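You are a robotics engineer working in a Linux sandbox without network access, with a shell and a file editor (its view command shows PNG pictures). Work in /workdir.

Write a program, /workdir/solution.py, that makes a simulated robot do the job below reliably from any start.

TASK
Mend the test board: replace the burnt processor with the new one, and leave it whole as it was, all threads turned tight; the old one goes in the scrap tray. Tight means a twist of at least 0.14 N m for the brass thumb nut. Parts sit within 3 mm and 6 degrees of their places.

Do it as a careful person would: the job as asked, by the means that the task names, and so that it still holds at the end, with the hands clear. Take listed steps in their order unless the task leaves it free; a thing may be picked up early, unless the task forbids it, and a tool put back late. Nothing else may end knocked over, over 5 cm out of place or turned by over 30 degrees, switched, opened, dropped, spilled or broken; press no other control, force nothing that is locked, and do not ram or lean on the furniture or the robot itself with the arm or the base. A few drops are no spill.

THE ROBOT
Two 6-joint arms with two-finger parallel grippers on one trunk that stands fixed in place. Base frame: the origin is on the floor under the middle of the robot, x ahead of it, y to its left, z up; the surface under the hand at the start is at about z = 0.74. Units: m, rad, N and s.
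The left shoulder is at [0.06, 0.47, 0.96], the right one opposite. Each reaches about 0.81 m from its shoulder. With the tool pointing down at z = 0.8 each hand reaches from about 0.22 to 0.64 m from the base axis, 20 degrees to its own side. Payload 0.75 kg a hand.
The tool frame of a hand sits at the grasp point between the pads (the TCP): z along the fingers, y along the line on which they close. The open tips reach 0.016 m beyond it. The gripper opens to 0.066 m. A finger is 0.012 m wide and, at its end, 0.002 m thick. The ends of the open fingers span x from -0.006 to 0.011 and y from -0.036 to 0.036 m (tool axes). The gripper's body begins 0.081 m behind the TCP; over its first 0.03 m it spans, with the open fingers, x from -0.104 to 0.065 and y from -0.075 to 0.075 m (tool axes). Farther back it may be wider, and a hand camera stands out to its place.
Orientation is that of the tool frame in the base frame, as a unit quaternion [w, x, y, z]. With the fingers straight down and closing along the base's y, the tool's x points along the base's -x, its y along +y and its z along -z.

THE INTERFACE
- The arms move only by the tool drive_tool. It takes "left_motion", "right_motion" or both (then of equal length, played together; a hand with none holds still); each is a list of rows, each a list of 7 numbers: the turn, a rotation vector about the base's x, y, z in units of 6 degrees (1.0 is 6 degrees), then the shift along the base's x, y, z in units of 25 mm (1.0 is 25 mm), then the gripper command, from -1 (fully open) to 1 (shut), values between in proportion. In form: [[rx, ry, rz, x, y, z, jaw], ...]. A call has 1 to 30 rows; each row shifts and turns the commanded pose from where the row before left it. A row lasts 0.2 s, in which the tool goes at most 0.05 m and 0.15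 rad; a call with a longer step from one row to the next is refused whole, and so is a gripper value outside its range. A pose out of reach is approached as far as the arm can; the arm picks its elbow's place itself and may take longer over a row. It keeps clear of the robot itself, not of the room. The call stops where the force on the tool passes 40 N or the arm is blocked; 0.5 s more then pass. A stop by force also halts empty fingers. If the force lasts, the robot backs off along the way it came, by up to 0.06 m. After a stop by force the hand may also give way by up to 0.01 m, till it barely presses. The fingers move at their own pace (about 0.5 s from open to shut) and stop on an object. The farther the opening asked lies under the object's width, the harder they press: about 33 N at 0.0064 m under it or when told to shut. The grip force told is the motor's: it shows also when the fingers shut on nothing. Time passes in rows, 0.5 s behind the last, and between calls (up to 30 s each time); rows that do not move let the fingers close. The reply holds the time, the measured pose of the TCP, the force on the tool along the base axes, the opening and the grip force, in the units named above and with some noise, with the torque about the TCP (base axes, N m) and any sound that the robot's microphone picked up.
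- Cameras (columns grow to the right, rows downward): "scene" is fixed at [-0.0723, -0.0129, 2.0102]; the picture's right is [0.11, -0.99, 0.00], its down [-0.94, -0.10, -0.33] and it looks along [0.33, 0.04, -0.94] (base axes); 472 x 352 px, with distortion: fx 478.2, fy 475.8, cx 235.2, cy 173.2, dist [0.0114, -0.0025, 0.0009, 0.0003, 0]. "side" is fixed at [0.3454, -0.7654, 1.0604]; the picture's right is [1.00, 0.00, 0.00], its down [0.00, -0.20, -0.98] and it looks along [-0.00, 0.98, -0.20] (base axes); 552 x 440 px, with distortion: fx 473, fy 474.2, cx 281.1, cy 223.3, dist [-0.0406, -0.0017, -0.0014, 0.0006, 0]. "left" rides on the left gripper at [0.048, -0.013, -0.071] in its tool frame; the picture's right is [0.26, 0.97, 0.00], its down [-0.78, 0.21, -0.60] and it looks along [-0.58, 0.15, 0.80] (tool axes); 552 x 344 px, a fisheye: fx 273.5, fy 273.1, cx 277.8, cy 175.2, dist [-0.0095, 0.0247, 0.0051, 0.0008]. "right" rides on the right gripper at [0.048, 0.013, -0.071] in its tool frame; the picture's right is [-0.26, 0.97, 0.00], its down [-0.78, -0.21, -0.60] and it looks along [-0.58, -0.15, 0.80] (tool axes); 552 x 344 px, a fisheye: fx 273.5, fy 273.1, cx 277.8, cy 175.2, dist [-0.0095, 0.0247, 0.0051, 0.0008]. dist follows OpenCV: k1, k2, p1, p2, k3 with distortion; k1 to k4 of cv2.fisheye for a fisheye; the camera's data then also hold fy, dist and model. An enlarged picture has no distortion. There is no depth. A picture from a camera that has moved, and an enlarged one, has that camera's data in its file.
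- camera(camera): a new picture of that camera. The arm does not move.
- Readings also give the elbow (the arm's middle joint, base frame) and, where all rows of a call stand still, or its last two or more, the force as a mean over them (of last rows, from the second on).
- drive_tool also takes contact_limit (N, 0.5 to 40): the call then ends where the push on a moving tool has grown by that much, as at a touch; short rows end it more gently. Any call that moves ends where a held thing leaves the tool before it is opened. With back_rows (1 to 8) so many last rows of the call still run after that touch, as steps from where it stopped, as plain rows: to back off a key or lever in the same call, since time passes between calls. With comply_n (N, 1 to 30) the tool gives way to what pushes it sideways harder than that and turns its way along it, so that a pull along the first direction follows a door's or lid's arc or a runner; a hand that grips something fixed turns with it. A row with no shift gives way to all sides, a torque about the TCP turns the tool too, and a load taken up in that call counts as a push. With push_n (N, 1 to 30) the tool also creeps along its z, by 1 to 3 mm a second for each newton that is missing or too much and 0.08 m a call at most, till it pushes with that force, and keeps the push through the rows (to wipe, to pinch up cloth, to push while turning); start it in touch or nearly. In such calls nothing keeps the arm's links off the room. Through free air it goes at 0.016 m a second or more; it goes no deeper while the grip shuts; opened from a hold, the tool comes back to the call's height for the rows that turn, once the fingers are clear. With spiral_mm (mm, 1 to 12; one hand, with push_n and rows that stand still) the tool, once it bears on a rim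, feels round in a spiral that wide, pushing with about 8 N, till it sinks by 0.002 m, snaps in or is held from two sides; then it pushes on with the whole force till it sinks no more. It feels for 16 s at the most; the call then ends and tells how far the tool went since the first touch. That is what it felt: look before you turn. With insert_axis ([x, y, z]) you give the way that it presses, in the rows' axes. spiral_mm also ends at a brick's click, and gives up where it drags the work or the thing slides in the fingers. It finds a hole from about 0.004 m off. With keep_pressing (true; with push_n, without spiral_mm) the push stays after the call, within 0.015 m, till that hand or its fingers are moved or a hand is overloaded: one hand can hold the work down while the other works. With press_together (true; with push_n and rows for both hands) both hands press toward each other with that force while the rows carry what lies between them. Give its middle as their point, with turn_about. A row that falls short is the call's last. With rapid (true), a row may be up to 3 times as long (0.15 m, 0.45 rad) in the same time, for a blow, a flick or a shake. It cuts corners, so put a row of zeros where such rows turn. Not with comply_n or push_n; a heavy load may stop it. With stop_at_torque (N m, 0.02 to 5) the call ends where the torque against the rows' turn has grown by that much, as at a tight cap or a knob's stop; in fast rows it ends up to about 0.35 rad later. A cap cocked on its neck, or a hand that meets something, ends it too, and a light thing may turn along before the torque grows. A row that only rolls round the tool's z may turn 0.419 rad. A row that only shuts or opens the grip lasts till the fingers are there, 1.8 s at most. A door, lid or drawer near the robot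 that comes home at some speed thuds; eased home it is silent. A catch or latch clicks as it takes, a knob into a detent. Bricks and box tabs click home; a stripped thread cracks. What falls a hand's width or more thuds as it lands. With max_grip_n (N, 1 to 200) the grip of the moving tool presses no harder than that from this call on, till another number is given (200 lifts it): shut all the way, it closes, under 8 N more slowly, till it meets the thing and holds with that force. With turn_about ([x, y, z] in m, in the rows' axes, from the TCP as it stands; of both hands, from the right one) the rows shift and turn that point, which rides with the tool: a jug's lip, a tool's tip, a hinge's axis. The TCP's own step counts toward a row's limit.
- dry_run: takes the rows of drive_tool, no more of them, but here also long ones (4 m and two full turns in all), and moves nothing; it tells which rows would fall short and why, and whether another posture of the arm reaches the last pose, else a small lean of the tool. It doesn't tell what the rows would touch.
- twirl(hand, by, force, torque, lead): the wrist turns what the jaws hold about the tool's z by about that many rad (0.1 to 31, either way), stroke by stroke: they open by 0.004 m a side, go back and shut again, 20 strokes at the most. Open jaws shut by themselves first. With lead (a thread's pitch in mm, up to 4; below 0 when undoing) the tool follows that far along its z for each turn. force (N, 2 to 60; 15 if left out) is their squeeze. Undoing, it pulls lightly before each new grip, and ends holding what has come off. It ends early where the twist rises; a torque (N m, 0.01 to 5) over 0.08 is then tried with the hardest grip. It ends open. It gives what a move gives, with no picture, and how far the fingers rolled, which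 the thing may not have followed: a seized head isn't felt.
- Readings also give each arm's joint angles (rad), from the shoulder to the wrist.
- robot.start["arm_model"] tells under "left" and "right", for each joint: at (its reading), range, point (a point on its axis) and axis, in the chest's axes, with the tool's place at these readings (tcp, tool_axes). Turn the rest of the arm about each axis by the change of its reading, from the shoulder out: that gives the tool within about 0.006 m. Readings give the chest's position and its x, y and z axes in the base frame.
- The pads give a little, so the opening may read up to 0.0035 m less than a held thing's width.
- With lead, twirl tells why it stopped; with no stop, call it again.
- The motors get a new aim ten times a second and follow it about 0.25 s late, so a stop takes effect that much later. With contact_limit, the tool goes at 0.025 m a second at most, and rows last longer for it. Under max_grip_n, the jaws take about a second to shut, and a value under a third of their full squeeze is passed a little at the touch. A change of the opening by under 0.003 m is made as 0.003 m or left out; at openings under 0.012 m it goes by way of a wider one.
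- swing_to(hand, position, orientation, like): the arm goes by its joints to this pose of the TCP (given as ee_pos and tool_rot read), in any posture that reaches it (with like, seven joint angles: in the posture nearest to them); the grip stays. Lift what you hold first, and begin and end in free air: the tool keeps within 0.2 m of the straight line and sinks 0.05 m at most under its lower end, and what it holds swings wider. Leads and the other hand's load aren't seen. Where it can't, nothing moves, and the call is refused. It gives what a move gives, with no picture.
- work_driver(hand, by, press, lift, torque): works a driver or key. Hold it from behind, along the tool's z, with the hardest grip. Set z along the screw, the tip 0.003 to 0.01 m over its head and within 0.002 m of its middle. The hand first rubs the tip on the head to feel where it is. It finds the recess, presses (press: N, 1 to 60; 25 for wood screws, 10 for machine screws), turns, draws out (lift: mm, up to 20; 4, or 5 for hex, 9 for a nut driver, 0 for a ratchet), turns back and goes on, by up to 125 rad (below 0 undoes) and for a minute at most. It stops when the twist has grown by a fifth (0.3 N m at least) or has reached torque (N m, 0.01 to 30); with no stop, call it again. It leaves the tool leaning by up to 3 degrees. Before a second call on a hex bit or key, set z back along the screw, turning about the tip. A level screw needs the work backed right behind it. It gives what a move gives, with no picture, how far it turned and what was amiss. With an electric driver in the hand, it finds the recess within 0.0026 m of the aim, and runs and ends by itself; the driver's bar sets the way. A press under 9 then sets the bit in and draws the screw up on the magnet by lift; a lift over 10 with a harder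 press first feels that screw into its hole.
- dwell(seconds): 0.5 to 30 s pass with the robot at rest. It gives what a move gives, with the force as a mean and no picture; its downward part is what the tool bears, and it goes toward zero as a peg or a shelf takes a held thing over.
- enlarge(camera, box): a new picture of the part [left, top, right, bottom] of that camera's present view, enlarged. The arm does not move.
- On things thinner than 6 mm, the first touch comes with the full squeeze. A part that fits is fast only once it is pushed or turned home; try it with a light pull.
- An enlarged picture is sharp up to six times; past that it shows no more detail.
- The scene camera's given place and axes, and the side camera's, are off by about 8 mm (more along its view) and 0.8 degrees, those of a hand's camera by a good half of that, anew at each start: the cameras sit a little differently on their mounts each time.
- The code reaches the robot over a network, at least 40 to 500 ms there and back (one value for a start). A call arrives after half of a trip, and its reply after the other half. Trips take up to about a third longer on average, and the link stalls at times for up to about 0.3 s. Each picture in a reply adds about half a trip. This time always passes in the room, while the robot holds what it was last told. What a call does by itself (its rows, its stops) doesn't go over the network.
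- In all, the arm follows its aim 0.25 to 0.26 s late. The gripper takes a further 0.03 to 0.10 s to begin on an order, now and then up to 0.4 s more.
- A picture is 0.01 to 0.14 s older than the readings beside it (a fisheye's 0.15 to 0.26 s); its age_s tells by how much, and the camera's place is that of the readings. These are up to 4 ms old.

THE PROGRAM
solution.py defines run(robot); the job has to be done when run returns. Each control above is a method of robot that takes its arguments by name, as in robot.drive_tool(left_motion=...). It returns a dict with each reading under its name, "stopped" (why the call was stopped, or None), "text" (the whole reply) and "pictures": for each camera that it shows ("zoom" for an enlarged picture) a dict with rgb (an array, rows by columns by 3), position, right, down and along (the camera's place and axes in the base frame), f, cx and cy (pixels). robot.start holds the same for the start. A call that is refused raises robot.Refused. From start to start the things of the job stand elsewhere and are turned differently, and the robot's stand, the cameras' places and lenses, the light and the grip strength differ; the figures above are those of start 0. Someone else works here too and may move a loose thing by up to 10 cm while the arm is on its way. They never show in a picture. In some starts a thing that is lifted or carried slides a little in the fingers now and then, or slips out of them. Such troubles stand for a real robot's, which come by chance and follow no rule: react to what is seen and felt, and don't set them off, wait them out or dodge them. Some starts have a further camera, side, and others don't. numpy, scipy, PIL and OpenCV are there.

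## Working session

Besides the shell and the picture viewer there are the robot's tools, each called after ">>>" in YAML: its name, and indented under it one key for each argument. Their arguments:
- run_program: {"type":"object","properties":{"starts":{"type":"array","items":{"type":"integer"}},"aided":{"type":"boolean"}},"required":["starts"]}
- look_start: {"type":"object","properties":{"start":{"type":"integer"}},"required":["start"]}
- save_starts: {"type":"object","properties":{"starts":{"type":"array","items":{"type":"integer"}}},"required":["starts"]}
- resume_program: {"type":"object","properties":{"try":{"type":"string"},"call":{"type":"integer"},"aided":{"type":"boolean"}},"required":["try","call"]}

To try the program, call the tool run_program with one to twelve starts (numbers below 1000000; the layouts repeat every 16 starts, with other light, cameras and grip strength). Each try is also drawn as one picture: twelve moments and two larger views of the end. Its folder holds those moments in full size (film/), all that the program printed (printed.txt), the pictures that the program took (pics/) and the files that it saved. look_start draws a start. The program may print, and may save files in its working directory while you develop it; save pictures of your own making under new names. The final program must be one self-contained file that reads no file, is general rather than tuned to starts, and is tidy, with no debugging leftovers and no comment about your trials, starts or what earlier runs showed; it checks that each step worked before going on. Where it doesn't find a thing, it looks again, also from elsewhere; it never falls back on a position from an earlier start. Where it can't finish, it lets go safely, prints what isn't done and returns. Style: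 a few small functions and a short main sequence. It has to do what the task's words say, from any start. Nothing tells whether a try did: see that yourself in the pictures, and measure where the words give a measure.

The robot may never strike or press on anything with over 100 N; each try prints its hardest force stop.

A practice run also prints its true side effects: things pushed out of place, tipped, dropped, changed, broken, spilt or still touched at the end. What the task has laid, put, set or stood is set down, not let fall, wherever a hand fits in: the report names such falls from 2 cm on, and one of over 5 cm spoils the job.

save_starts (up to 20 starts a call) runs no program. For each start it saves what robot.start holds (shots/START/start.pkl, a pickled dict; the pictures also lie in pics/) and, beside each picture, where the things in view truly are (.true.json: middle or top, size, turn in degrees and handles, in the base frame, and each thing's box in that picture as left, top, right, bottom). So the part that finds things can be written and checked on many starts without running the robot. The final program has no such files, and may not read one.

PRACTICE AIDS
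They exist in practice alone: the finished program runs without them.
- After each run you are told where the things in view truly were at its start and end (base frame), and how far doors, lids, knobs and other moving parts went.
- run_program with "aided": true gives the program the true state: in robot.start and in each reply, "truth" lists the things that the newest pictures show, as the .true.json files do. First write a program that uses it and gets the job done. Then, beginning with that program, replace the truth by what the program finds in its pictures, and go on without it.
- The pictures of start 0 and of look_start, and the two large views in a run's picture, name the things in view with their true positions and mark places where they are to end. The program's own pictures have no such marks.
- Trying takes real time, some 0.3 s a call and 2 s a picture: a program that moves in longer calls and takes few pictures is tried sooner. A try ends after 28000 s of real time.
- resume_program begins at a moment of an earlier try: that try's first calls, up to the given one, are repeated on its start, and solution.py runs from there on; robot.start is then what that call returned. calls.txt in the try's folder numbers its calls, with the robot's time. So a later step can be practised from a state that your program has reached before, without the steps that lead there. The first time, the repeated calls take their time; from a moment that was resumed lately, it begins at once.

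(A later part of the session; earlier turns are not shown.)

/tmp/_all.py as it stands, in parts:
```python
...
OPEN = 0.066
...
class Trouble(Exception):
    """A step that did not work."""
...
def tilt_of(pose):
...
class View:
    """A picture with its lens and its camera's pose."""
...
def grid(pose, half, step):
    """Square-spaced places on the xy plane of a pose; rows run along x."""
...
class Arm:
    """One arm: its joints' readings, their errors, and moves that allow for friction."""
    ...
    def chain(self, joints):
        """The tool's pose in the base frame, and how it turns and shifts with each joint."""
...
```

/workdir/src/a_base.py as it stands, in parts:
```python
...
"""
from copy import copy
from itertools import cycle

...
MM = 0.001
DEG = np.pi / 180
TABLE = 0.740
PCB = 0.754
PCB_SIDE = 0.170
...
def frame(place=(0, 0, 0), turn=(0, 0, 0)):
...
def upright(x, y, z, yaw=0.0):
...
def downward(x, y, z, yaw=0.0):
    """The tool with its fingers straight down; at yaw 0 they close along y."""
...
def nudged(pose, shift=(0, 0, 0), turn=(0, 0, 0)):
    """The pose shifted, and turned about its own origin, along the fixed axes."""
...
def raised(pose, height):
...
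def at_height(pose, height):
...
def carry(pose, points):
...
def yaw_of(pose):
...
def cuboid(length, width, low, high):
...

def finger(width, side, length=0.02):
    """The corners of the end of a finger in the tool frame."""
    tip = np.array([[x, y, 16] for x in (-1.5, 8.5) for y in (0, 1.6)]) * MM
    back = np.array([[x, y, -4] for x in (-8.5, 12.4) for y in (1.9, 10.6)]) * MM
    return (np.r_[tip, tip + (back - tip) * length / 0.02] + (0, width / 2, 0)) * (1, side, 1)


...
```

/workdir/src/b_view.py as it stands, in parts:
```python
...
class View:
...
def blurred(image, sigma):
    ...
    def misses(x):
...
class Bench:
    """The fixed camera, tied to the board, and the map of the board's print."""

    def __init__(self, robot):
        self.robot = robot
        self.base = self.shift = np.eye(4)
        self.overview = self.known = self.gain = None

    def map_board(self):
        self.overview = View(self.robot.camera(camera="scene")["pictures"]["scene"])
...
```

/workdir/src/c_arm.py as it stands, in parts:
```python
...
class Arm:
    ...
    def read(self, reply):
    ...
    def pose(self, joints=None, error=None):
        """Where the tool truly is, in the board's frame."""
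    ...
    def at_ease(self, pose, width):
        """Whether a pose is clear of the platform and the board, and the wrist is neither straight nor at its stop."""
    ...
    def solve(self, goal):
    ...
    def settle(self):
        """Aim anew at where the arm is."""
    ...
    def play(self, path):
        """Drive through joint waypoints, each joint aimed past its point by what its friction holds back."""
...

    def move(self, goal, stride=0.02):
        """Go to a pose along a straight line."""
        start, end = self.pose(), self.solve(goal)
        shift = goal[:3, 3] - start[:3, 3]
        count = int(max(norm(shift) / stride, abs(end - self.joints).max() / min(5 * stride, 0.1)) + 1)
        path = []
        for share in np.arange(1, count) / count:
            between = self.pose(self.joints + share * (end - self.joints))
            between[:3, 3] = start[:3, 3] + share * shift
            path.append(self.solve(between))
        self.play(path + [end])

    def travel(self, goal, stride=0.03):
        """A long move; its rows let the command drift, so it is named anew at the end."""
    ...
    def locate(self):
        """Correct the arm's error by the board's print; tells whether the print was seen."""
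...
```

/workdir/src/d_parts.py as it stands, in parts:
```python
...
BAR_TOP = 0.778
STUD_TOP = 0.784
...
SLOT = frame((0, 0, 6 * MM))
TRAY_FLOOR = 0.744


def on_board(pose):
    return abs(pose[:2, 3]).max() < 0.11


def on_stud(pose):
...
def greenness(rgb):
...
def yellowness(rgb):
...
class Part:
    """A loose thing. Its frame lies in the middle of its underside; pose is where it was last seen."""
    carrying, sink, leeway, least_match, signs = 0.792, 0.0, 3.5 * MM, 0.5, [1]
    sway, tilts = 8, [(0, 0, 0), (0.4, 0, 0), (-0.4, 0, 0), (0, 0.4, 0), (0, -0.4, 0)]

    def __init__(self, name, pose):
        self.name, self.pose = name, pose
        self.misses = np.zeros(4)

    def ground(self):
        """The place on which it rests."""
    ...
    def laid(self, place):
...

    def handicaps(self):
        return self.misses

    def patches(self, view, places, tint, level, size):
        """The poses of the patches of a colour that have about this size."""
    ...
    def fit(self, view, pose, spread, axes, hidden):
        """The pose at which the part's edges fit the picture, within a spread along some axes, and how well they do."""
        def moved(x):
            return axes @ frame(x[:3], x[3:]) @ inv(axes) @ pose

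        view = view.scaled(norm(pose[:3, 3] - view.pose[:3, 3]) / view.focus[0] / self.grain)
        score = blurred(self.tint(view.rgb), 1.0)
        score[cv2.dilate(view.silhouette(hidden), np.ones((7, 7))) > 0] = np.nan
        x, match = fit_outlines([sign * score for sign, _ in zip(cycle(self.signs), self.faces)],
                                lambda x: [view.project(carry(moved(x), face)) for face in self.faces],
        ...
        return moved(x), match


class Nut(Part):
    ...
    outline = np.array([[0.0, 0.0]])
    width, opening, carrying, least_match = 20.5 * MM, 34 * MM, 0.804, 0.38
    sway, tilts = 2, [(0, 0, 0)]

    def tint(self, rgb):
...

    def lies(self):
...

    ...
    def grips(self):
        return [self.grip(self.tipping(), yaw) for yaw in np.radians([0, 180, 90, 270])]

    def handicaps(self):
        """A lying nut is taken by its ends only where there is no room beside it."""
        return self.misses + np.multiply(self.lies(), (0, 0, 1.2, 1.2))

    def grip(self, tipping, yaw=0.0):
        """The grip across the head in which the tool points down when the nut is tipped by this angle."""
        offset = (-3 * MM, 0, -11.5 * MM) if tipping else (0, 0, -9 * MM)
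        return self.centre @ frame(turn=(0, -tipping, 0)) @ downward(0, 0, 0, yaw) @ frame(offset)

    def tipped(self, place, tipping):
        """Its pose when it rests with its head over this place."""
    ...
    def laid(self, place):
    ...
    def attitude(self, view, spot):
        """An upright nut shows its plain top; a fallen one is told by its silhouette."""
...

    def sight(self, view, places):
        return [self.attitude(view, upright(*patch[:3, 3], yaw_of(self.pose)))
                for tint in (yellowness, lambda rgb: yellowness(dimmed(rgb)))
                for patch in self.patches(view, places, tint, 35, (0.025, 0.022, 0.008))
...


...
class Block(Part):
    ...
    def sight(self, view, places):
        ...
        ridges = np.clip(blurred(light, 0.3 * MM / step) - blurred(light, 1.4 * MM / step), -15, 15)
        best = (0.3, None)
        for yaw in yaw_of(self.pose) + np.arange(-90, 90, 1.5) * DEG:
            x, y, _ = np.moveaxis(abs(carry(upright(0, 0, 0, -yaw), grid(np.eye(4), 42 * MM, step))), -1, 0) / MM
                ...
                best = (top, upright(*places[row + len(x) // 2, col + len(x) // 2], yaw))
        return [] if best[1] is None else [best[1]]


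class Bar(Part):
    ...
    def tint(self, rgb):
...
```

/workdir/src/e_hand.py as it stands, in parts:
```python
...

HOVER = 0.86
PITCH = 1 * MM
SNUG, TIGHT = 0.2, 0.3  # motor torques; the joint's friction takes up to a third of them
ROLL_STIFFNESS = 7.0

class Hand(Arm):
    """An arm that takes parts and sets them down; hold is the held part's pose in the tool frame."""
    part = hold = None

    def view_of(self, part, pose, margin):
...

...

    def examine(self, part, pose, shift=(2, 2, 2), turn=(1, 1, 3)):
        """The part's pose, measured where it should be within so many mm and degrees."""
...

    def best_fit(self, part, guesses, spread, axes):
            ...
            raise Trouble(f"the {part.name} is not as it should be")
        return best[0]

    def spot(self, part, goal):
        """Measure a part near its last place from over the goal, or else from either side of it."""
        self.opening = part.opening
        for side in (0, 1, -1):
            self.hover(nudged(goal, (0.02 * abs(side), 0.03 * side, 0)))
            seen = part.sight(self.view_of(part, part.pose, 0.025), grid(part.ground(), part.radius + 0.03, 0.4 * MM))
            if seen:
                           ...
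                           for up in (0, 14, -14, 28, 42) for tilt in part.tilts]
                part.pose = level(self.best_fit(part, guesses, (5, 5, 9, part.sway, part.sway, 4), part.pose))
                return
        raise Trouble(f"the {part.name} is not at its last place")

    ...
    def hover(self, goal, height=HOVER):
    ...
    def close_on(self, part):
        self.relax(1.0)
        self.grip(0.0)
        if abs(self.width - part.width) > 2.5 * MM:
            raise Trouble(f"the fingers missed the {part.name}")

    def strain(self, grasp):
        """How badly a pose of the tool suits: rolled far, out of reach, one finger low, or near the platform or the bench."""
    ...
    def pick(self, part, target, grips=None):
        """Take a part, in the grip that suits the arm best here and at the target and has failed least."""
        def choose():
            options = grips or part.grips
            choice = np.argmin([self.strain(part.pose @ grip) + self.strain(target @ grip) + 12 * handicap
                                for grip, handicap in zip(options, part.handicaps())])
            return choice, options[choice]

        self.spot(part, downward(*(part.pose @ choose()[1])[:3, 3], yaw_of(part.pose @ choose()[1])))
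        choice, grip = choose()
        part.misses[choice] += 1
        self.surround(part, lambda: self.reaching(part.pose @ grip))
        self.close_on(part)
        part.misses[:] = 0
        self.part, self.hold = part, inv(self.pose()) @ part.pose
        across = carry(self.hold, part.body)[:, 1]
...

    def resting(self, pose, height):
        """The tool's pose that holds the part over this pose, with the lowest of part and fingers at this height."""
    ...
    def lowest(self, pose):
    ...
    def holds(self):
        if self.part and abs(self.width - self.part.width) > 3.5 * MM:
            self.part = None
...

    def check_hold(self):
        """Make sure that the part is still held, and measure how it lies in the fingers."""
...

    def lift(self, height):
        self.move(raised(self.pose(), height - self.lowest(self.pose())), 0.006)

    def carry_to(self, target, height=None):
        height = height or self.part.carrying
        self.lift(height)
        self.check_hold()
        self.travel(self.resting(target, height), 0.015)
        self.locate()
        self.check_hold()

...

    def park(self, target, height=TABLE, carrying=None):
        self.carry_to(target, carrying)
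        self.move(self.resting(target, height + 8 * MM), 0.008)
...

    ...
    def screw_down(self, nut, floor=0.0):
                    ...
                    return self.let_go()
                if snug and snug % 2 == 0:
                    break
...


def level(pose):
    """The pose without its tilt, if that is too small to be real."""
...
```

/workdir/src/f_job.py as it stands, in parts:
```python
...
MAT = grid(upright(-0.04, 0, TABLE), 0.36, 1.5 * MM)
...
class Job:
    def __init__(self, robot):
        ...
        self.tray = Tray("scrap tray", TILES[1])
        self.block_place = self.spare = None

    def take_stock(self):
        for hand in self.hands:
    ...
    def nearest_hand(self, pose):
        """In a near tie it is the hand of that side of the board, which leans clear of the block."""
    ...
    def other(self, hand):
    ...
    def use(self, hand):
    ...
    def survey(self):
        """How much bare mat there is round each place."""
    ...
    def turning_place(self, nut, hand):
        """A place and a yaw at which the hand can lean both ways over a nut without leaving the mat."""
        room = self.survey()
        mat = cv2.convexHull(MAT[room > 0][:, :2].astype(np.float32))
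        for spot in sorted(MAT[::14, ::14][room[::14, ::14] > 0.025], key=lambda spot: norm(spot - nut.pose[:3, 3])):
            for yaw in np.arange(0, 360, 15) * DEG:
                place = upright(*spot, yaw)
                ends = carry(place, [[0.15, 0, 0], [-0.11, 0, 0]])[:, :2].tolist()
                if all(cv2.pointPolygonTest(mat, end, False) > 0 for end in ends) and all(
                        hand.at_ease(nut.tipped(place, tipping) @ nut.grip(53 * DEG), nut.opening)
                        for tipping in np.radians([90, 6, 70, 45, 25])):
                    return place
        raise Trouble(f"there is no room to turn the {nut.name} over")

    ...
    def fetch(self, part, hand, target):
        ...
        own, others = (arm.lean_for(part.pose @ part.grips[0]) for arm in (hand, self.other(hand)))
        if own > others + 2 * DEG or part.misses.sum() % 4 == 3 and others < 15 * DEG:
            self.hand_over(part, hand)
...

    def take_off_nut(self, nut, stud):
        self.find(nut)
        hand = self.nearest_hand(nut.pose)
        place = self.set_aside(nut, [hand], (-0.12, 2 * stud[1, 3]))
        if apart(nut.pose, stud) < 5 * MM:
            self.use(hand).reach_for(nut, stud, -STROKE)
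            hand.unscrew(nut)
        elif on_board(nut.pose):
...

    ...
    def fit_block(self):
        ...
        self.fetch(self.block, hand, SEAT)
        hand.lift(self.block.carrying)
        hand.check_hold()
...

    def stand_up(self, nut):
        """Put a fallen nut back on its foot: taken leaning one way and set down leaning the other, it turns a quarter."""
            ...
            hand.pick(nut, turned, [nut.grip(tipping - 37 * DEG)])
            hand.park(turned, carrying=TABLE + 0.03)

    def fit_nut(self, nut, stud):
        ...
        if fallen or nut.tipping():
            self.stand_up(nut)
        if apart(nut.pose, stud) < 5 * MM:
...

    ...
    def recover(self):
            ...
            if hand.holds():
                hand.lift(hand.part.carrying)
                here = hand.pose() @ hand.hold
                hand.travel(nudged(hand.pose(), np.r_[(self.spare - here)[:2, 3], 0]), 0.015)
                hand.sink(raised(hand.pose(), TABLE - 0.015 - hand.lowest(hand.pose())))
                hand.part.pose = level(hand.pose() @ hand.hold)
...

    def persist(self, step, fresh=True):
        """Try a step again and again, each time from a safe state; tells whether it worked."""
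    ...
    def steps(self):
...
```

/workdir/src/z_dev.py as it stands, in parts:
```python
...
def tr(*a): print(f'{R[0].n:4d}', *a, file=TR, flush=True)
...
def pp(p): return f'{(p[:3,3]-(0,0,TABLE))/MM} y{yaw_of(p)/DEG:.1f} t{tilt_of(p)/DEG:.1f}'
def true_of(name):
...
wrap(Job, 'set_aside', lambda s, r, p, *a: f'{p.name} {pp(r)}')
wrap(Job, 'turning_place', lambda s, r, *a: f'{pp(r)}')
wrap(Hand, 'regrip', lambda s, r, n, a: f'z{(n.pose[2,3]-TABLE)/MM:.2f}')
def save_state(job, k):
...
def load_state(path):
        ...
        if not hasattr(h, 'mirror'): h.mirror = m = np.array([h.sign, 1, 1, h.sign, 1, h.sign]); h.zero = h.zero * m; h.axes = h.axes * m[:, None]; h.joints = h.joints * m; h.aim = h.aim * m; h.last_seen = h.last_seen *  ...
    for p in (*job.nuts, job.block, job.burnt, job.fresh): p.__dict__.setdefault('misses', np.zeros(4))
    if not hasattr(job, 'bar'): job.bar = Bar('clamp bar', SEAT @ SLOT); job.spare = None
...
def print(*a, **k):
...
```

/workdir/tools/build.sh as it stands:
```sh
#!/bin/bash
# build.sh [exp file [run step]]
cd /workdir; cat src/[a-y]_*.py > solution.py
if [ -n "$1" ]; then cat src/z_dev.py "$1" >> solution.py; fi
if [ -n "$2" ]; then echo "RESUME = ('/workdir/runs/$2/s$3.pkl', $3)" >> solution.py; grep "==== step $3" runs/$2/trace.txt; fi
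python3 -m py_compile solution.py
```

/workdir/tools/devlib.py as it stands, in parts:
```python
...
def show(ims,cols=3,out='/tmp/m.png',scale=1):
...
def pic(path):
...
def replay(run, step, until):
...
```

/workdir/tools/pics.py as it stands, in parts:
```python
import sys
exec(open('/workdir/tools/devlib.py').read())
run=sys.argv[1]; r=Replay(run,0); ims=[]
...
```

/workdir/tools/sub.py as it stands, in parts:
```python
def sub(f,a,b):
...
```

View /tmp/m.png

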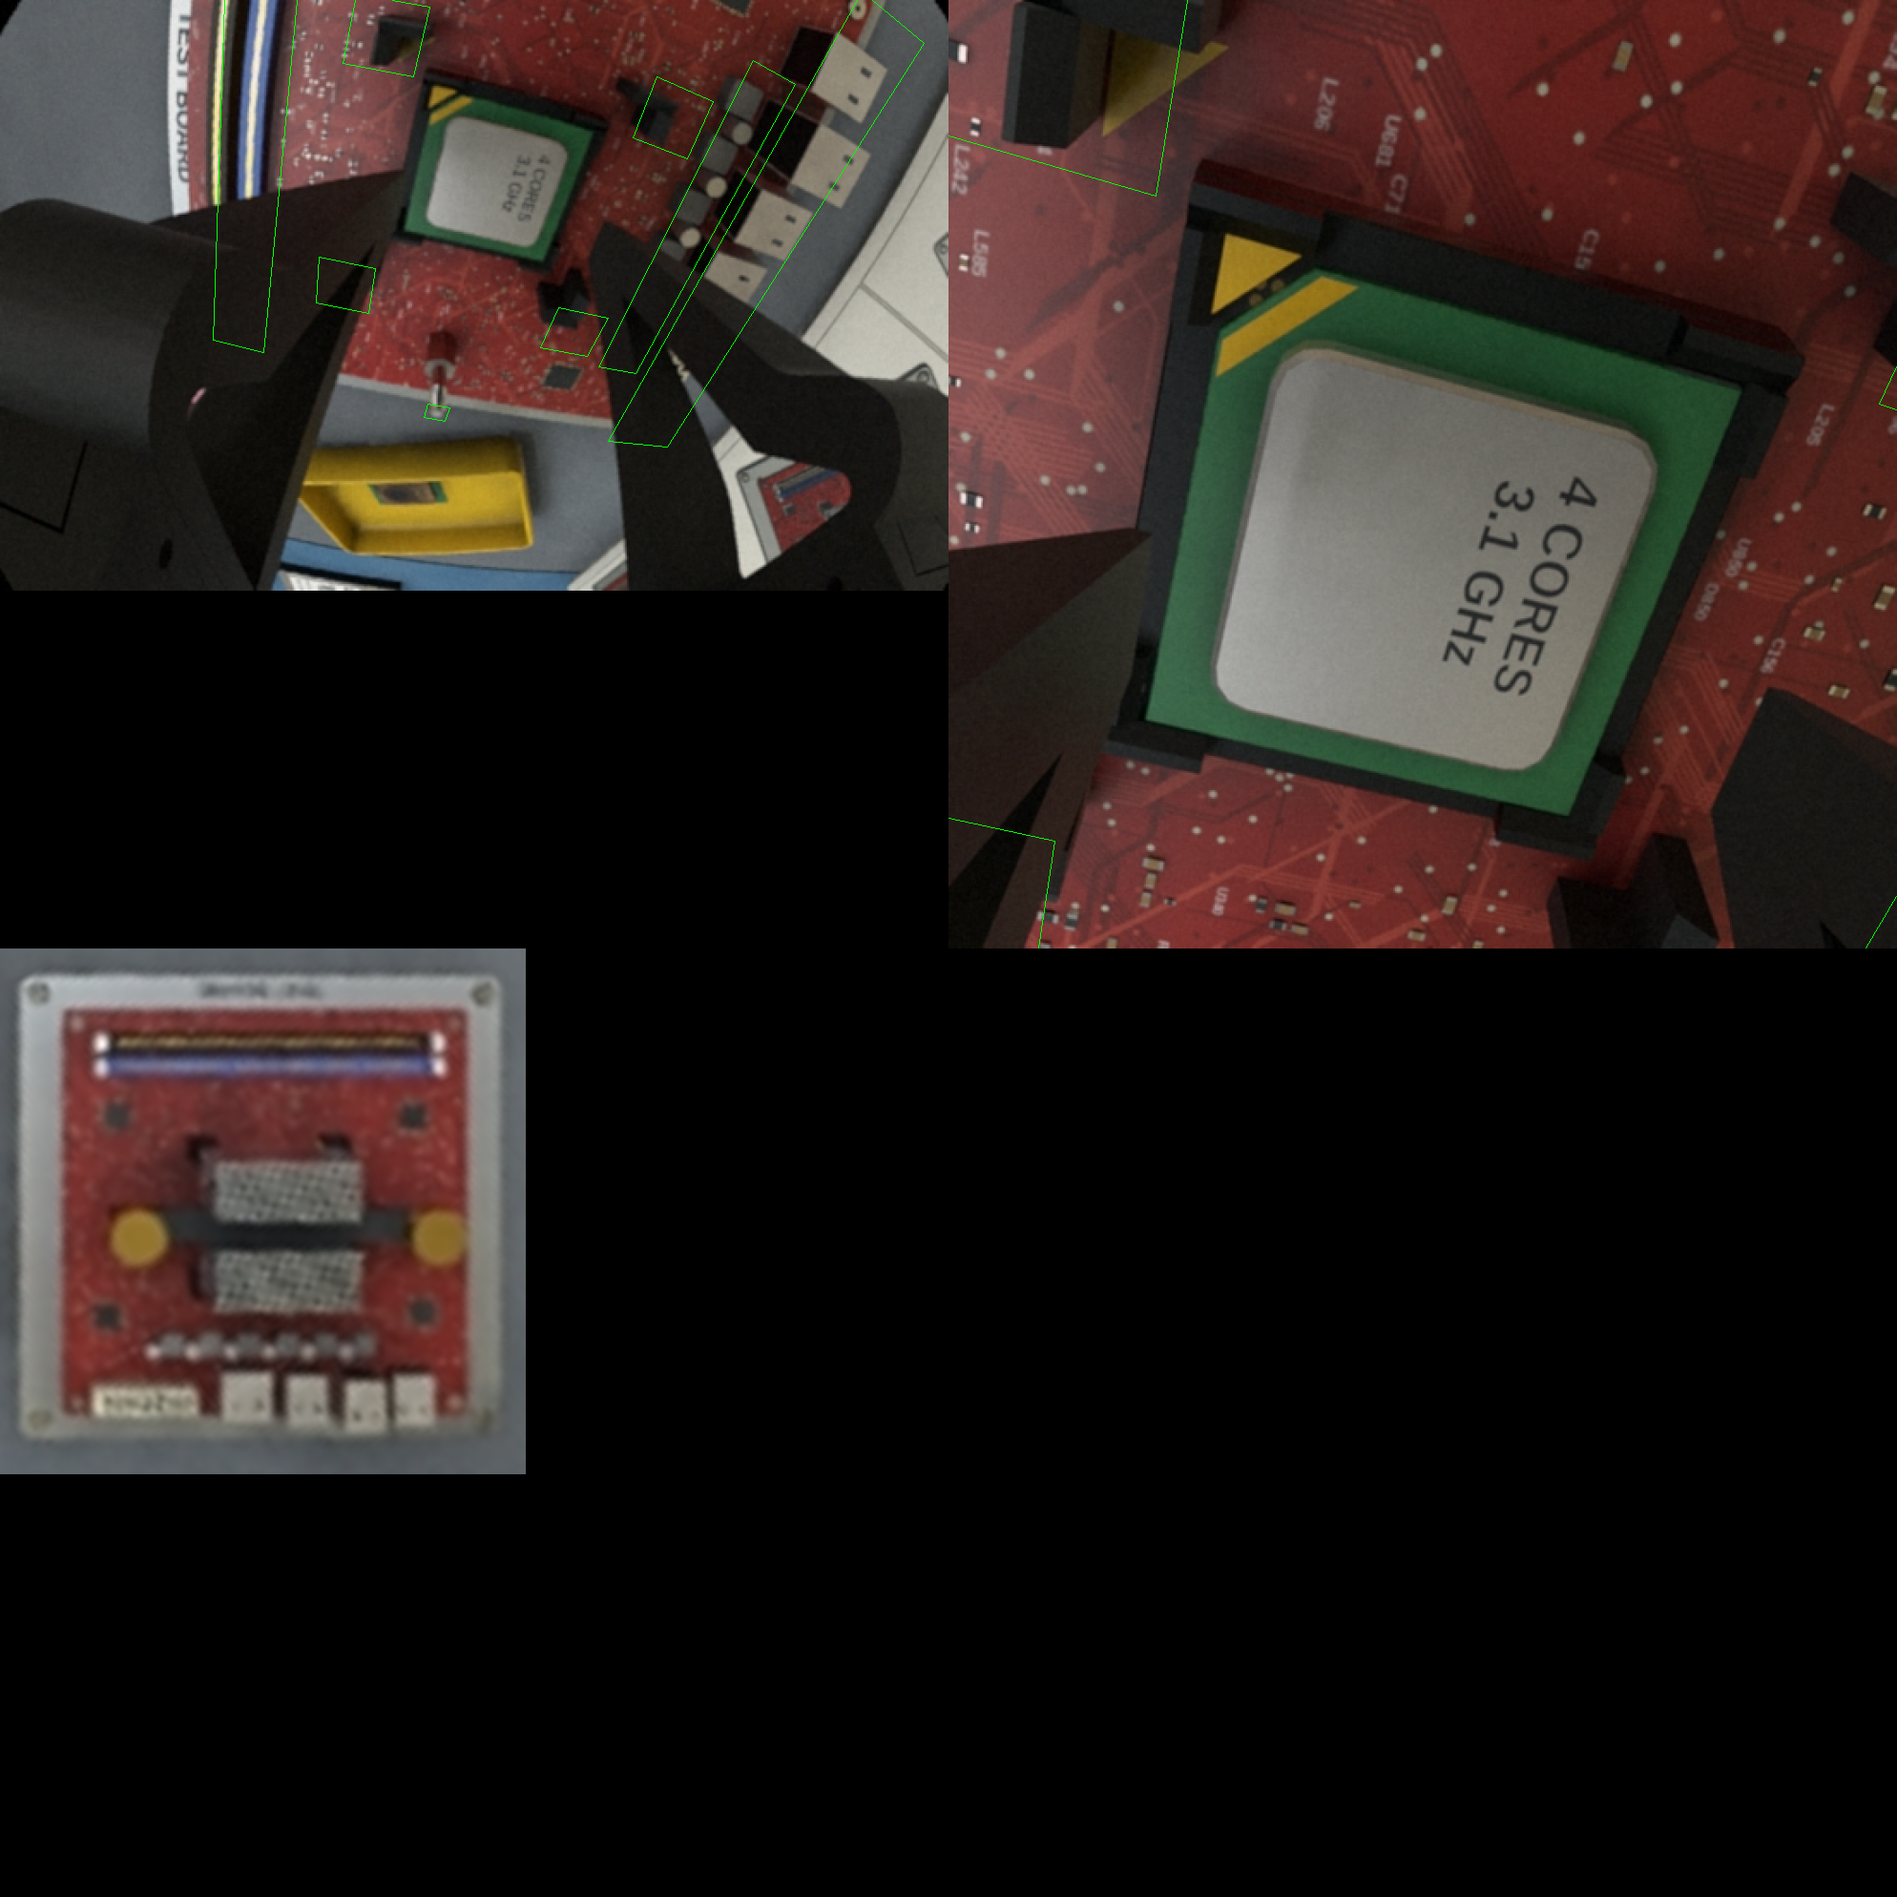

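```bash
cd /workdir && cp -r src /tmp/src_050 && mkdir -p bak && cp -r src bak/src_050 && cat > /tmp/e.py <<'EOF'
exec(open('/workdir/tools/sub.py').read())
sub('a_base.py', 'from copy import copy\n', 'from collections import Counter\nfrom contextlib import suppress\nfrom copy import copy\n')
sub('a_base.py', '''def finger(width, side, length=0.02):''', '''def overlap(moving, fixed, margin):
    """How far some convex solids must be raised to pass over others, with a margin sideways."""
    def plan(corners, rim):
        return cv2.convexHull(np.float32(corners[:, None, :2] + cuboid(rim, rim, 0, 0)[:4, :2]).reshape(-1, 2) / MM)

    tops = [(plan(corners, 2 * margin), corners[:, 2].max()) for corners in fixed]
    bottoms = [(plan(corners, 0), corners[:, 2].min()) for corners in moving]
    return max(top - bottom for one, top in tops for other, bottom in bottoms
               if cv2.intersectConvexConvex(one, other)[0] > 0)


def finger(width, side, length=0.02):''')
sub('b_view.py', '''        self.overview = self.known = self.gain = None
''', '''        self.overview = self.known = self.gain = None
        self.parts = []
''')
sub('b_view.py', '"""The fixed camera, tied to the board, and the map of the board\'s print."""', '"""The fixed camera, tied to the board, the map of the board\'s print, and the loose parts."""')
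sub('c_arm.py', '''    def move(self, goal, stride=0.02):
        """Go to a pose along a straight line."""
        start, end = self.pose(), self.solve(goal)
        shift = goal[:3, 3] - start[:3, 3]
        count = int(max(norm(shift) / stride, abs(end - self.joints).max() / min(5 * stride, 0.1)) + 1)
        path = []
        for share in np.arange(1, count) / count:
            between = self.pose(self.joints + share * (end - self.joints))
            between[:3, 3] = start[:3, 3] + share * shift
            path.append(self.solve(between))
        self.play(path + [end])
''', '''    def line(self, goal, stride):
        """Poses along a straight line from here to the goal."""
        start, end = self.pose(), self.solve(goal)
        shift = goal[:3, 3] - start[:3, 3]
        count = int(max(norm(shift) / stride, abs(end - self.joints).max() / min(5 * stride, 0.1)) + 1)
        poses = []
        for share in np.arange(count) / count:
            poses.append(self.pose(self.joints + share * (end - self.joints)))
            poses[-1][:3, 3] = start[:3, 3] + share * shift
        return poses + [goal]

    def move(self, goal, stride=0.02):
        self.play([self.solve(pose) for pose in self.line(goal, stride)[1:]])
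''')
sub('d_parts.py', '''TRAY_FLOOR = 0.744
''', '''TRAY_FLOOR = 0.744
FIXTURES = [cuboid(length, width, TABLE, top) + (x, y, 0) for x, y, length, width, top in (
    (0, 0, 4, 4, TABLE), (0, 0, 0.2, 0.2, 0.746), (0, 0, PCB_SIDE, PCB_SIDE, PCB),  # bench, plate, circuit board
    (-0.067, 0, 0.019, 0.148, 0.762), (0.056, 0, 0.012, 0.1, 0.764), (0.077, 0, 0.024, 0.156, 0.776),  # its fittings
    *((x, y, 0.011, 0.011, 0.771) for x in (-0.029, 0.029) for y in (-0.029, 0.029)),  # the block's guides
    *((0, y, 0.006, 0.006, STUD_TOP) for y in (-0.06, 0.06)))]
''')
sub('d_parts.py', '''    carrying, sink, leeway, least_match, signs = 0.792, 0.0, 3.5 * MM, 0.5, [1]''', '''    sink, leeway, least_match, signs = 0.0, 3.5 * MM, 0.5, [1]''')
sub('d_parts.py', '''        self.misses = np.zeros(4)
''', '''        self.misses = Counter()

    def solids(self, pose):
        return [carry(pose, self.body)]
''')
sub('d_parts.py', '''    def handicaps(self):
        return self.misses

    def patches''', '''    def handicap(self, choice):
        return self.misses[choice]

    def singled_out(self, view, place):
        return view

    def patches''')
sub('d_parts.py', '''        score = blurred(self.tint(view.rgb), 1.0)''', '''        score = blurred(self.tint(self.singled_out(view, pose[:3, 3]).rgb), 1.0)''')
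sub('d_parts.py', '''    width, opening, carrying, least_match = 20.5 * MM, 34 * MM, 0.804, 0.38''', '''    width, opening, least_match = 20.5 * MM, 34 * MM, 0.38''')
sub('d_parts.py', '''        return [self.grip(self.tipping(), yaw) for yaw in np.radians([0, 180, 90, 270])]

    def handicaps(self):
        """A lying nut is taken by its ends only where there is no room beside it."""
        return self.misses + np.multiply(self.lies(), (0, 0, 1.2, 1.2))

    def grip(self, tipping, yaw=0.0):
        """The grip across the head in which the tool points down when the nut is tipped by this angle."""
        offset = (-3 * MM, 0, -11.5 * MM) if tipping else (0, 0, -9 * MM)
        return self.centre @ frame(turn=(0, -tipping, 0)) @ downward(0, 0, 0, yaw) @ frame(offset)
''', '''        if self.lies():
            return [self.grip(np.pi / 2, yaw * DEG, lean * DEG) for yaw in (0, 180, 90, 270) for lean in (0, 25, -25)]
        return [self.grip(self.tipping(), yaw * DEG) for yaw in range(0, 360, 45)]

    def handicap(self, choice):
        """A lying nut is taken aslant, or by its ends, only where there is no room beside it."""
        return self.misses[choice] + self.lies() * (0.7 * (choice % 3 > 0) + 1.2 * (choice > 5))

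    def grip(self, tipping, yaw=0.0, lean=0.0):
        """The grip round the head in which the tool points down when the nut is tipped by this angle."""
        offset = (-3 * MM, 0, -11.5 * MM) if tipping else (0, 0, -9 * MM)
        return self.centre @ frame(turn=(0, -tipping, 0)) @ downward(0, 0, 0, yaw) @ frame(turn=(0, lean, 0)) @ frame(offset)

    def singled_out(self, view, place):
        """The view without the tray, which is yellow too but far wider."""
        wide = 17 * MM * view.focus[0] / norm(place - view.pose[:3, 3])
        mask = np.uint8(blurred(yellowness(view.rgb) + 2 * greenness(view.rgb), 1.0) > 30)
        cv2.fillPoly(mask, cv2.findContours(mask, cv2.RETR_EXTERNAL, cv2.CHAIN_APPROX_SIMPLE)[0], 1)
        rest = np.uint8(cv2.distanceTransform(mask, cv2.DIST_L2, 5) < wide)
        view = copy(view)
        view.rgb = np.where(cv2.distanceTransform(rest, cv2.DIST_L2, 5)[..., None] < 1.08 * wide, np.nan, view.rgb)
        return view
''')
sub('d_parts.py', '''    def sight(self, view, places):
        return [self.attitude(''', '''    def sight(self, view, places):
        view = self.singled_out(view, places.mean((0, 1)))
        return [self.attitude(''')
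sub('d_parts.py', '''    def sight(self, view, places):
        """Match the stripes of the fins' tops, at every yaw."""
        step''', '''    def solids(self, pose):
        return [carry(pose, self.body), carry(pose @ SLOT, Bar.body)]

    def sight(self, view, places):
        """Look for the fins at its last height, then as much higher and lower as changes their size in the view."""
        step, best = 0.05 * (view.pose[2, 3] - 0.78), (0, None)
        for up in sorted(np.arange(-6, 7) * step, key=abs):
            if best[0] < 0.6 and TABLE - step < places[0, 0, 2] + up < 0.79 and abs(up) < 0.045:
                best = max(best, self.stripes(view, places + (0, 0, up)), key=lambda match: match[0])
        return [best[1]] if best[0] > 0.3 else []

    def stripes(self, view, places):
        """The best match of the stripes of the fins' tops, at every yaw, and the pose that goes with it."""
        step''')
sub('d_parts.py', '''        best = (0.3, None)
        for yaw''', '''        best = (0, None)
        for yaw''')
sub('d_parts.py', '''        return [] if best[1] is None else [best[1]]''', '''        return best''')

sub('e_hand.py', '''HOVER = 0.86
''', '''HOVER = 0.86
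RESTS = 0.753  # the height of the other things on the mat
HEADROOM = 14 * MM
''')
sub('e_hand.py', '''    part = hold = None
''', '''    part = hold = pinch = None
''')
sub('e_hand.py', '''    def examine(self''', '''    def collision(self, part, pose, width, load=(), margin=1.5 * MM):
        """How far the fingers and their load must be raised to clear the board and the other parts."""
        sections = [carry(pose, finger(width, side, length * MM)[4:]) for side in (-1, 1) for length in (0, 5, 10, 20, 40)]
        others = [solid for other in self.bench.parts if other is not part for solid in other.solids(other.pose)]
        return overlap([*sections, *load], FIXTURES + others, margin)

    def examine(self''')
sub('e_hand.py', '''        """Measure a part near its last place from over the goal, or else from either side of it."""
        self.opening = part.opening
        for side in (0, 1, -1):
            self.hover(nudged(goal, (0.02 * abs(side), 0.03 * side, 0)))
''', '''        """Measure a part near its last place from over the goal, if need be from other sides."""
        self.opening = part.opening
        for turn in (0, 1.3, -1.3):
            self.hover(nudged(goal, turn=(0, 0, turn)))
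''')
sub('e_hand.py', '''                part.pose = level(self.best_fit(part, guesses, (5, 5, 9, part.sway, part.sway, 4), part.pose))
                return
''', '''                with suppress(Trouble):
                    part.pose = level(self.best_fit(part, guesses, (5, 5, 9, part.sway, part.sway, 4), part.pose))
                    return
''')
sub('e_hand.py', '''        self.grip(0.0)
        if abs''', '''        self.grip(0.0)
        self.pinch = self.width
        if abs''')
sub('e_hand.py', '''        """Take a part, in the grip that suits the arm best here and at the target and has failed least."""
        def choose():
            options = grips or part.grips
            choice = np.argmin([self.strain(part.pose @ grip) + self.strain(target @ grip) + 12 * handicap
                                for grip, handicap in zip(options, part.handicaps())])
            return choice, options[choice]

        self.spot(part, downward(*(part.pose @ choose()[1])[:3, 3], yaw_of(part.pose @ choose()[1])))
        choice, grip = choose()
''', '''        """Take a part, in the grip that has room, suits the arm here and at the target, and has failed least."""
        def cost(option):
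            choice, grip = option
            return (self.strain(part.pose @ grip) + self.strain(target @ grip) + 12 * part.handicap(choice)
                    + 3 * max(self.collision(part, part.pose @ grip, part.opening) / MM, 0))

        grasp = part.pose @ min(enumerate(grips or part.grips), key=cost)[1]
        self.spot(part, downward(*grasp[:3, 3], yaw_of(grasp)))
        choice, grip = min(enumerate(grips or part.grips), key=cost)
''')
sub('e_hand.py', '''        part.misses[:] = 0
''', '''        part.misses.clear()
''')
sub('e_hand.py', '''abs(self.width - self.part.width) > 3.5 * MM:''', '''abs(self.width - self.pinch) > 3.5 * MM:''')
sub('e_hand.py', '''    def lift(self, height):
        self.move(raised(self.pose(), height - self.lowest(self.pose())), 0.006)

    def carry_to(self, target, height=None):
        height = height or self.part.carrying
        self.lift(height)
        self.check_hold()
        self.travel(self.resting(target, height), 0.015)
        self.locate()
''', '''    def passing(self, pose):
        """The tool's height at which the held part passes over what lies below a pose."""
        wanting = self.collision(self.part, pose, self.width, self.part.solids(pose @ self.hold), 10 * MM)
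        return pose[2, 3] + max(wanting, RESTS - self.lowest(pose)) + HEADROOM

    def lift(self):
        self.move(at_height(self.pose(), self.passing(self.pose())), 0.006)

    def convey(self, goal):
        """Take the held part to over the goal, no higher than the things on the way ask for."""
        poses = self.line(goal, 0.012)
        ramps = 0.008 * abs(np.arange(len(poses)) - np.arange(len(poses))[:, None])
        heights = ([self.passing(pose) for pose in poses] - ramps).max(1)
        self.play([self.solve(at_height(pose, height)) for pose, height in zip(poses, heights)])
        self.settle()

    def carry_to(self, target):
        self.lift()
        self.check_hold()
        self.convey(self.resting(target, BAR_TOP))
        self.locate()
''')
sub('e_hand.py', '''    def park(self, target, height=TABLE, carrying=None):
        self.carry_to(target, carrying)''', '''    def park(self, target, height=TABLE):
        self.carry_to(target)''')
sub('e_hand.py', '''                if snug and snug % 2 == 0:''', '''                if snug and snug % 2 == 0 or self.width < self.pinch - 0.6 * MM:''')

sub('f_job.py', '''        self.block_place = self.spare = None
''', '''        self.block_place = self.spare = None
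        self.bench.parts = [*self.nuts, self.block, self.burnt, self.fresh, self.tray]
''')
sub('f_job.py', '''        """A place and a yaw at which the hand can lean both ways over a nut without leaving the mat."""
        room = self.survey()
        mat = cv2.convexHull(MAT[room > 0][:, :2].astype(np.float32))
        for spot in sorted(MAT[::14, ::14][room[::14, ::14] > 0.025], key=lambda spot: norm(spot - nut.pose[:3, 3])):
            for yaw in np.arange(0, 360, 15) * DEG:
                place = upright(*spot, yaw)
                ends = carry(place, [[0.15, 0, 0], [-0.11, 0, 0]])[:, :2].tolist()
                if all(cv2.pointPolygonTest(mat, end, False) > 0 for end in ends) and all(
                        hand.at_ease(nut.tipped(place, tipping) @ nut.grip(53 * DEG), nut.opening)
                        for tipping in np.radians([90, 6, 70, 45, 25])):
                    return place
''', '''        """A hand, this one if it may be, and a place on the mat where it can lean both ways over a nut."""
        room = self.survey()
        mat = cv2.convexHull(MAT[room > 0][:, :2].astype(np.float32))
        spots = sorted(MAT[::14, ::14][room[::14, ::14] > 0.025], key=lambda spot: norm(spot - nut.pose[:3, 3]))
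        for hand, spot, yaw in product((hand, self.other(hand)), spots, np.arange(0, 360, 15) * DEG):
            place = upright(*spot, yaw)
            ends = carry(place, [[0.15, 0, 0], [-0.11, 0, 0]])[:, :2].tolist()
            if all(cv2.pointPolygonTest(mat, end, False) > 0 for end in ends) and all(
                    hand.at_ease(nut.tipped(place, tipping) @ nut.grip(53 * DEG), nut.opening)
                    for tipping in np.radians([90, 6, 70, 45, 25])):
                return hand, place
''')
sub('a_base.py', 'import cycle', 'import cycle, product')
sub('f_job.py', '''part.misses.sum() % 4 == 3''', '''part.misses.total() % 4 == 3''')
sub('f_job.py', '''        hand.lift(self.block.carrying)''', '''        hand.lift()''')
sub('f_job.py', '''    def stand_up(self, nut):''', '''    def stand_up(self, nut, hand):''')
sub('f_job.py', '''        hand = self.nearest_hand(nut.pose)
        place = self.spare = self.turning_place(nut, hand)
        self.use(hand).pick(nut, nut.laid(place))
        hand.park(nut.laid(place))
''', '''        hand, place = self.turning_place(nut, hand)
        self.fetch(nut, hand, nut.laid(place))
        self.spare = place
        hand.park(nut.laid(place))
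''')
sub('f_job.py', '''hand.park(turned, carrying=TABLE + 0.03)''', '''hand.park(turned)''')
sub('f_job.py', '''            self.stand_up(nut)''', '''            self.stand_up(nut, hand)''')
sub('f_job.py', '''                hand.lift(hand.part.carrying)
                here = hand.pose() @ hand.hold
                hand.travel(nudged(hand.pose(), np.r_[(self.spare - here)[:2, 3], 0]), 0.015)
''', '''                hand.lift()
                here = hand.pose() @ hand.hold
                hand.convey(nudged(hand.pose(), np.r_[(self.spare - here)[:2, 3], 0]))
''')
sub('z_dev.py', '''lambda s, r, *a: f'{pp(r)}')''', '''lambda s, r, *a: f'{r[0].side} {pp(r[1])}')''')
sub('z_dev.py', '''    for p in (*job.nuts, job.block, job.burnt, job.fresh): p.__dict__.setdefault('misses', np.zeros(4))''', '''    job.bench.parts = [*job.nuts, job.block, job.burnt, job.fresh, job.tray]
    for p in job.bench.parts: p.misses = Counter()''')
EOF
python3 /tmp/e.py; python3 --version; sed -i 's/^    return build(d\[.job.\])$/    job = build(d["job"]); job.bench.parts = [*job.nuts, job.block, job.burnt, job.fresh, job.tray]\n    for p in job.bench.parts: p.misses = Counter()\n    return job/' tools/devlib.py; grep -n "bench.parts" tools/devlib.py; grep -n "carrying" src/*.py
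```

```text
Python 3.13.15
50:    job = build(d["job"]); job.bench.parts = [*job.nuts, job.block, job.burnt, job.fresh, job.tray]
51:    for p in job.bench.parts: p.misses = Counter()
```

```bash
cd /workdir && sed -i 's/part.misses.total() % 4/sum(part.misses.values()) % 4/' src/f_job.py && cat > exp/drops.py <<'EOF'
RESUME = None
RATE = {'processor': 0.7, 'nut': 0.45, 'block': 0.6}
SPAN = {'processor': 0.30, 'nut': 0.20, 'block': 0.28}
MOST = 1
import random
PLAN = {}
_drive = Arm.drive
def drive(s, aims):
    part = getattr(s, 'part', None)
    if part and s.opening == 0:
        key, kind = (STEP[0], part.name), part.name.split()[-1]
        if key not in PLAN: PLAN[key] = [RND.uniform(0, SPAN[kind]) for _ in range(MOST) if RND.random() < RATE.get(kind, 0)]
        at = s.chain(s.aim)[0]
        for i, aim in enumerate(aims):
            if not PLAN[key]: break
            p = s.chain(aim)[0]; PLAN[key][0] -= norm((p - at)[:3, 3]); at = p
            if PLAN[key][0] < 0:
                PLAN[key].pop(0)
                if i: _drive(s, aims[:i])
                was = s.pose() @ s.hold
                s.opening = min(s.width + 0.006, OPEN); _drive(s, aims[i:i + 2]); s.robot.dwell(seconds=1.0); s.opening = 0; _drive(s, [s.aim])
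                tr(f'#### DROP {part.name} from {pp(was)} w{s.width/MM:.0f}', true_of(part.name), true_of('clamp bar') if kind == 'block' else '')
                s.settle(); raise Trouble('test drop')
    return _drive(s, aims)
Arm.drive = drive
STEP = [0]; LAST = 9
def experiment(robot):
    global RND
    RND = random.Random(int(robot.start['left_ee_pos'][0] * 1e4) + int(robot.start['right_force'][0] * 10))
    job, first = (load_state(RESUME[0]), RESUME[1]) if RESUME else (Job(robot), 0)
    for k, (_, step) in list(enumerate(job.steps()))[first:LAST]:
        if k: save_state(job, k)
        tr(f'==== step {k}'); STEP[0] = k
        if not job.persist(step): return print('FAILED at', k)
    print('DONE')
EOF
cat > /tmp/t.py <<'EOF'
exec(open('/workdir/tools/devlib.py').read())
import time
job,rob=replay('048_start8',7,900); r=rob
ims=[]; nut=job.nuts[0]
for n in (602,627):
    k=min(r.files,key=lambda m:abs(m-n)); v=View(pic(r.files[k]))
    v.pose=job.bench.shift@v.pose if n==602 else job.bench.base@v.pose
    t=time.time(); w=nut.singled_out(v,np.array([0,-.14,.75])); print(time.time()-t)
    ims.append(np.nan_to_num(w.rgb))
    print([ (p[:3,3]/MM,tilt_of(p)/DEG,yaw_of(p)/DEG) for p in nut.sight(v,grid(upright(0,-.14,TABLE),.05,.0005))])
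show(ims,2,scale=.7)
h=job.hands[0]; nut.pose=nut.tipped(upright(-.001,-.142,TABLE,80*DEG),np.pi/2); print(job.tray.pose[:3,3],yaw_of(job.tray.pose)/DEG)
t=time.time(); print([round(h.collision(nut,nut.pose@g,nut.opening)/MM) for g in nut.grips], time.time()-t)
EOF
python3 /tmp/t.py
```

```text
0.005469799041748047
[(array([   2.08, -117.97,  750.75]), np.float64(90.0), np.float64(-109.88189229513917)), (array([   2.08, -117.97,  750.75]), np.float64(90.0), np.float64(-109.88189229513917))]
0.0077512264251708984
[(array([  16.9 , -135.73,  750.75]), np.float64(90.0), np.float64(150.11810770486082)), (array([  16.9 , -135.73,  750.75]), np.float64(90.0), np.float64(150.11810770486082))]
[ 0.02 -0.2   0.74] -90.0
[16, 17, 18, 16, 17, 18, 16, 17, 18, 16, 17, 18] 0.014795541763305664
```

View /tmp/m.png

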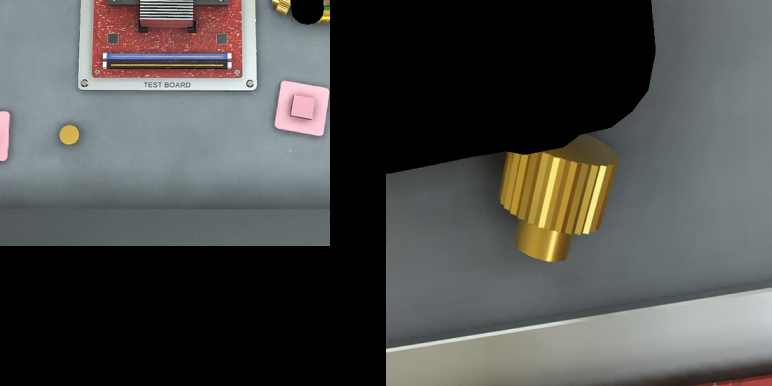

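```bash
cd /workdir && cat >> /tmp/t.py <<'EOF'
nut.pose=nut.tipped(upright(.002,-.136,TABLE,-100*DEG),np.pi/2); print(nut.pose[:3,3])
print([round(h.collision(nut,nut.pose@g,nut.opening)/MM) for g in nut.grips])
EOF
python3 /tmp/t.py | tail -2; tools/build.sh exp/drops.py
```

```text
[ 0.   -0.12  0.75]
[11, 13, 18, 16, 17, 14, 16, 17, 18, 16, 17, 18]
```

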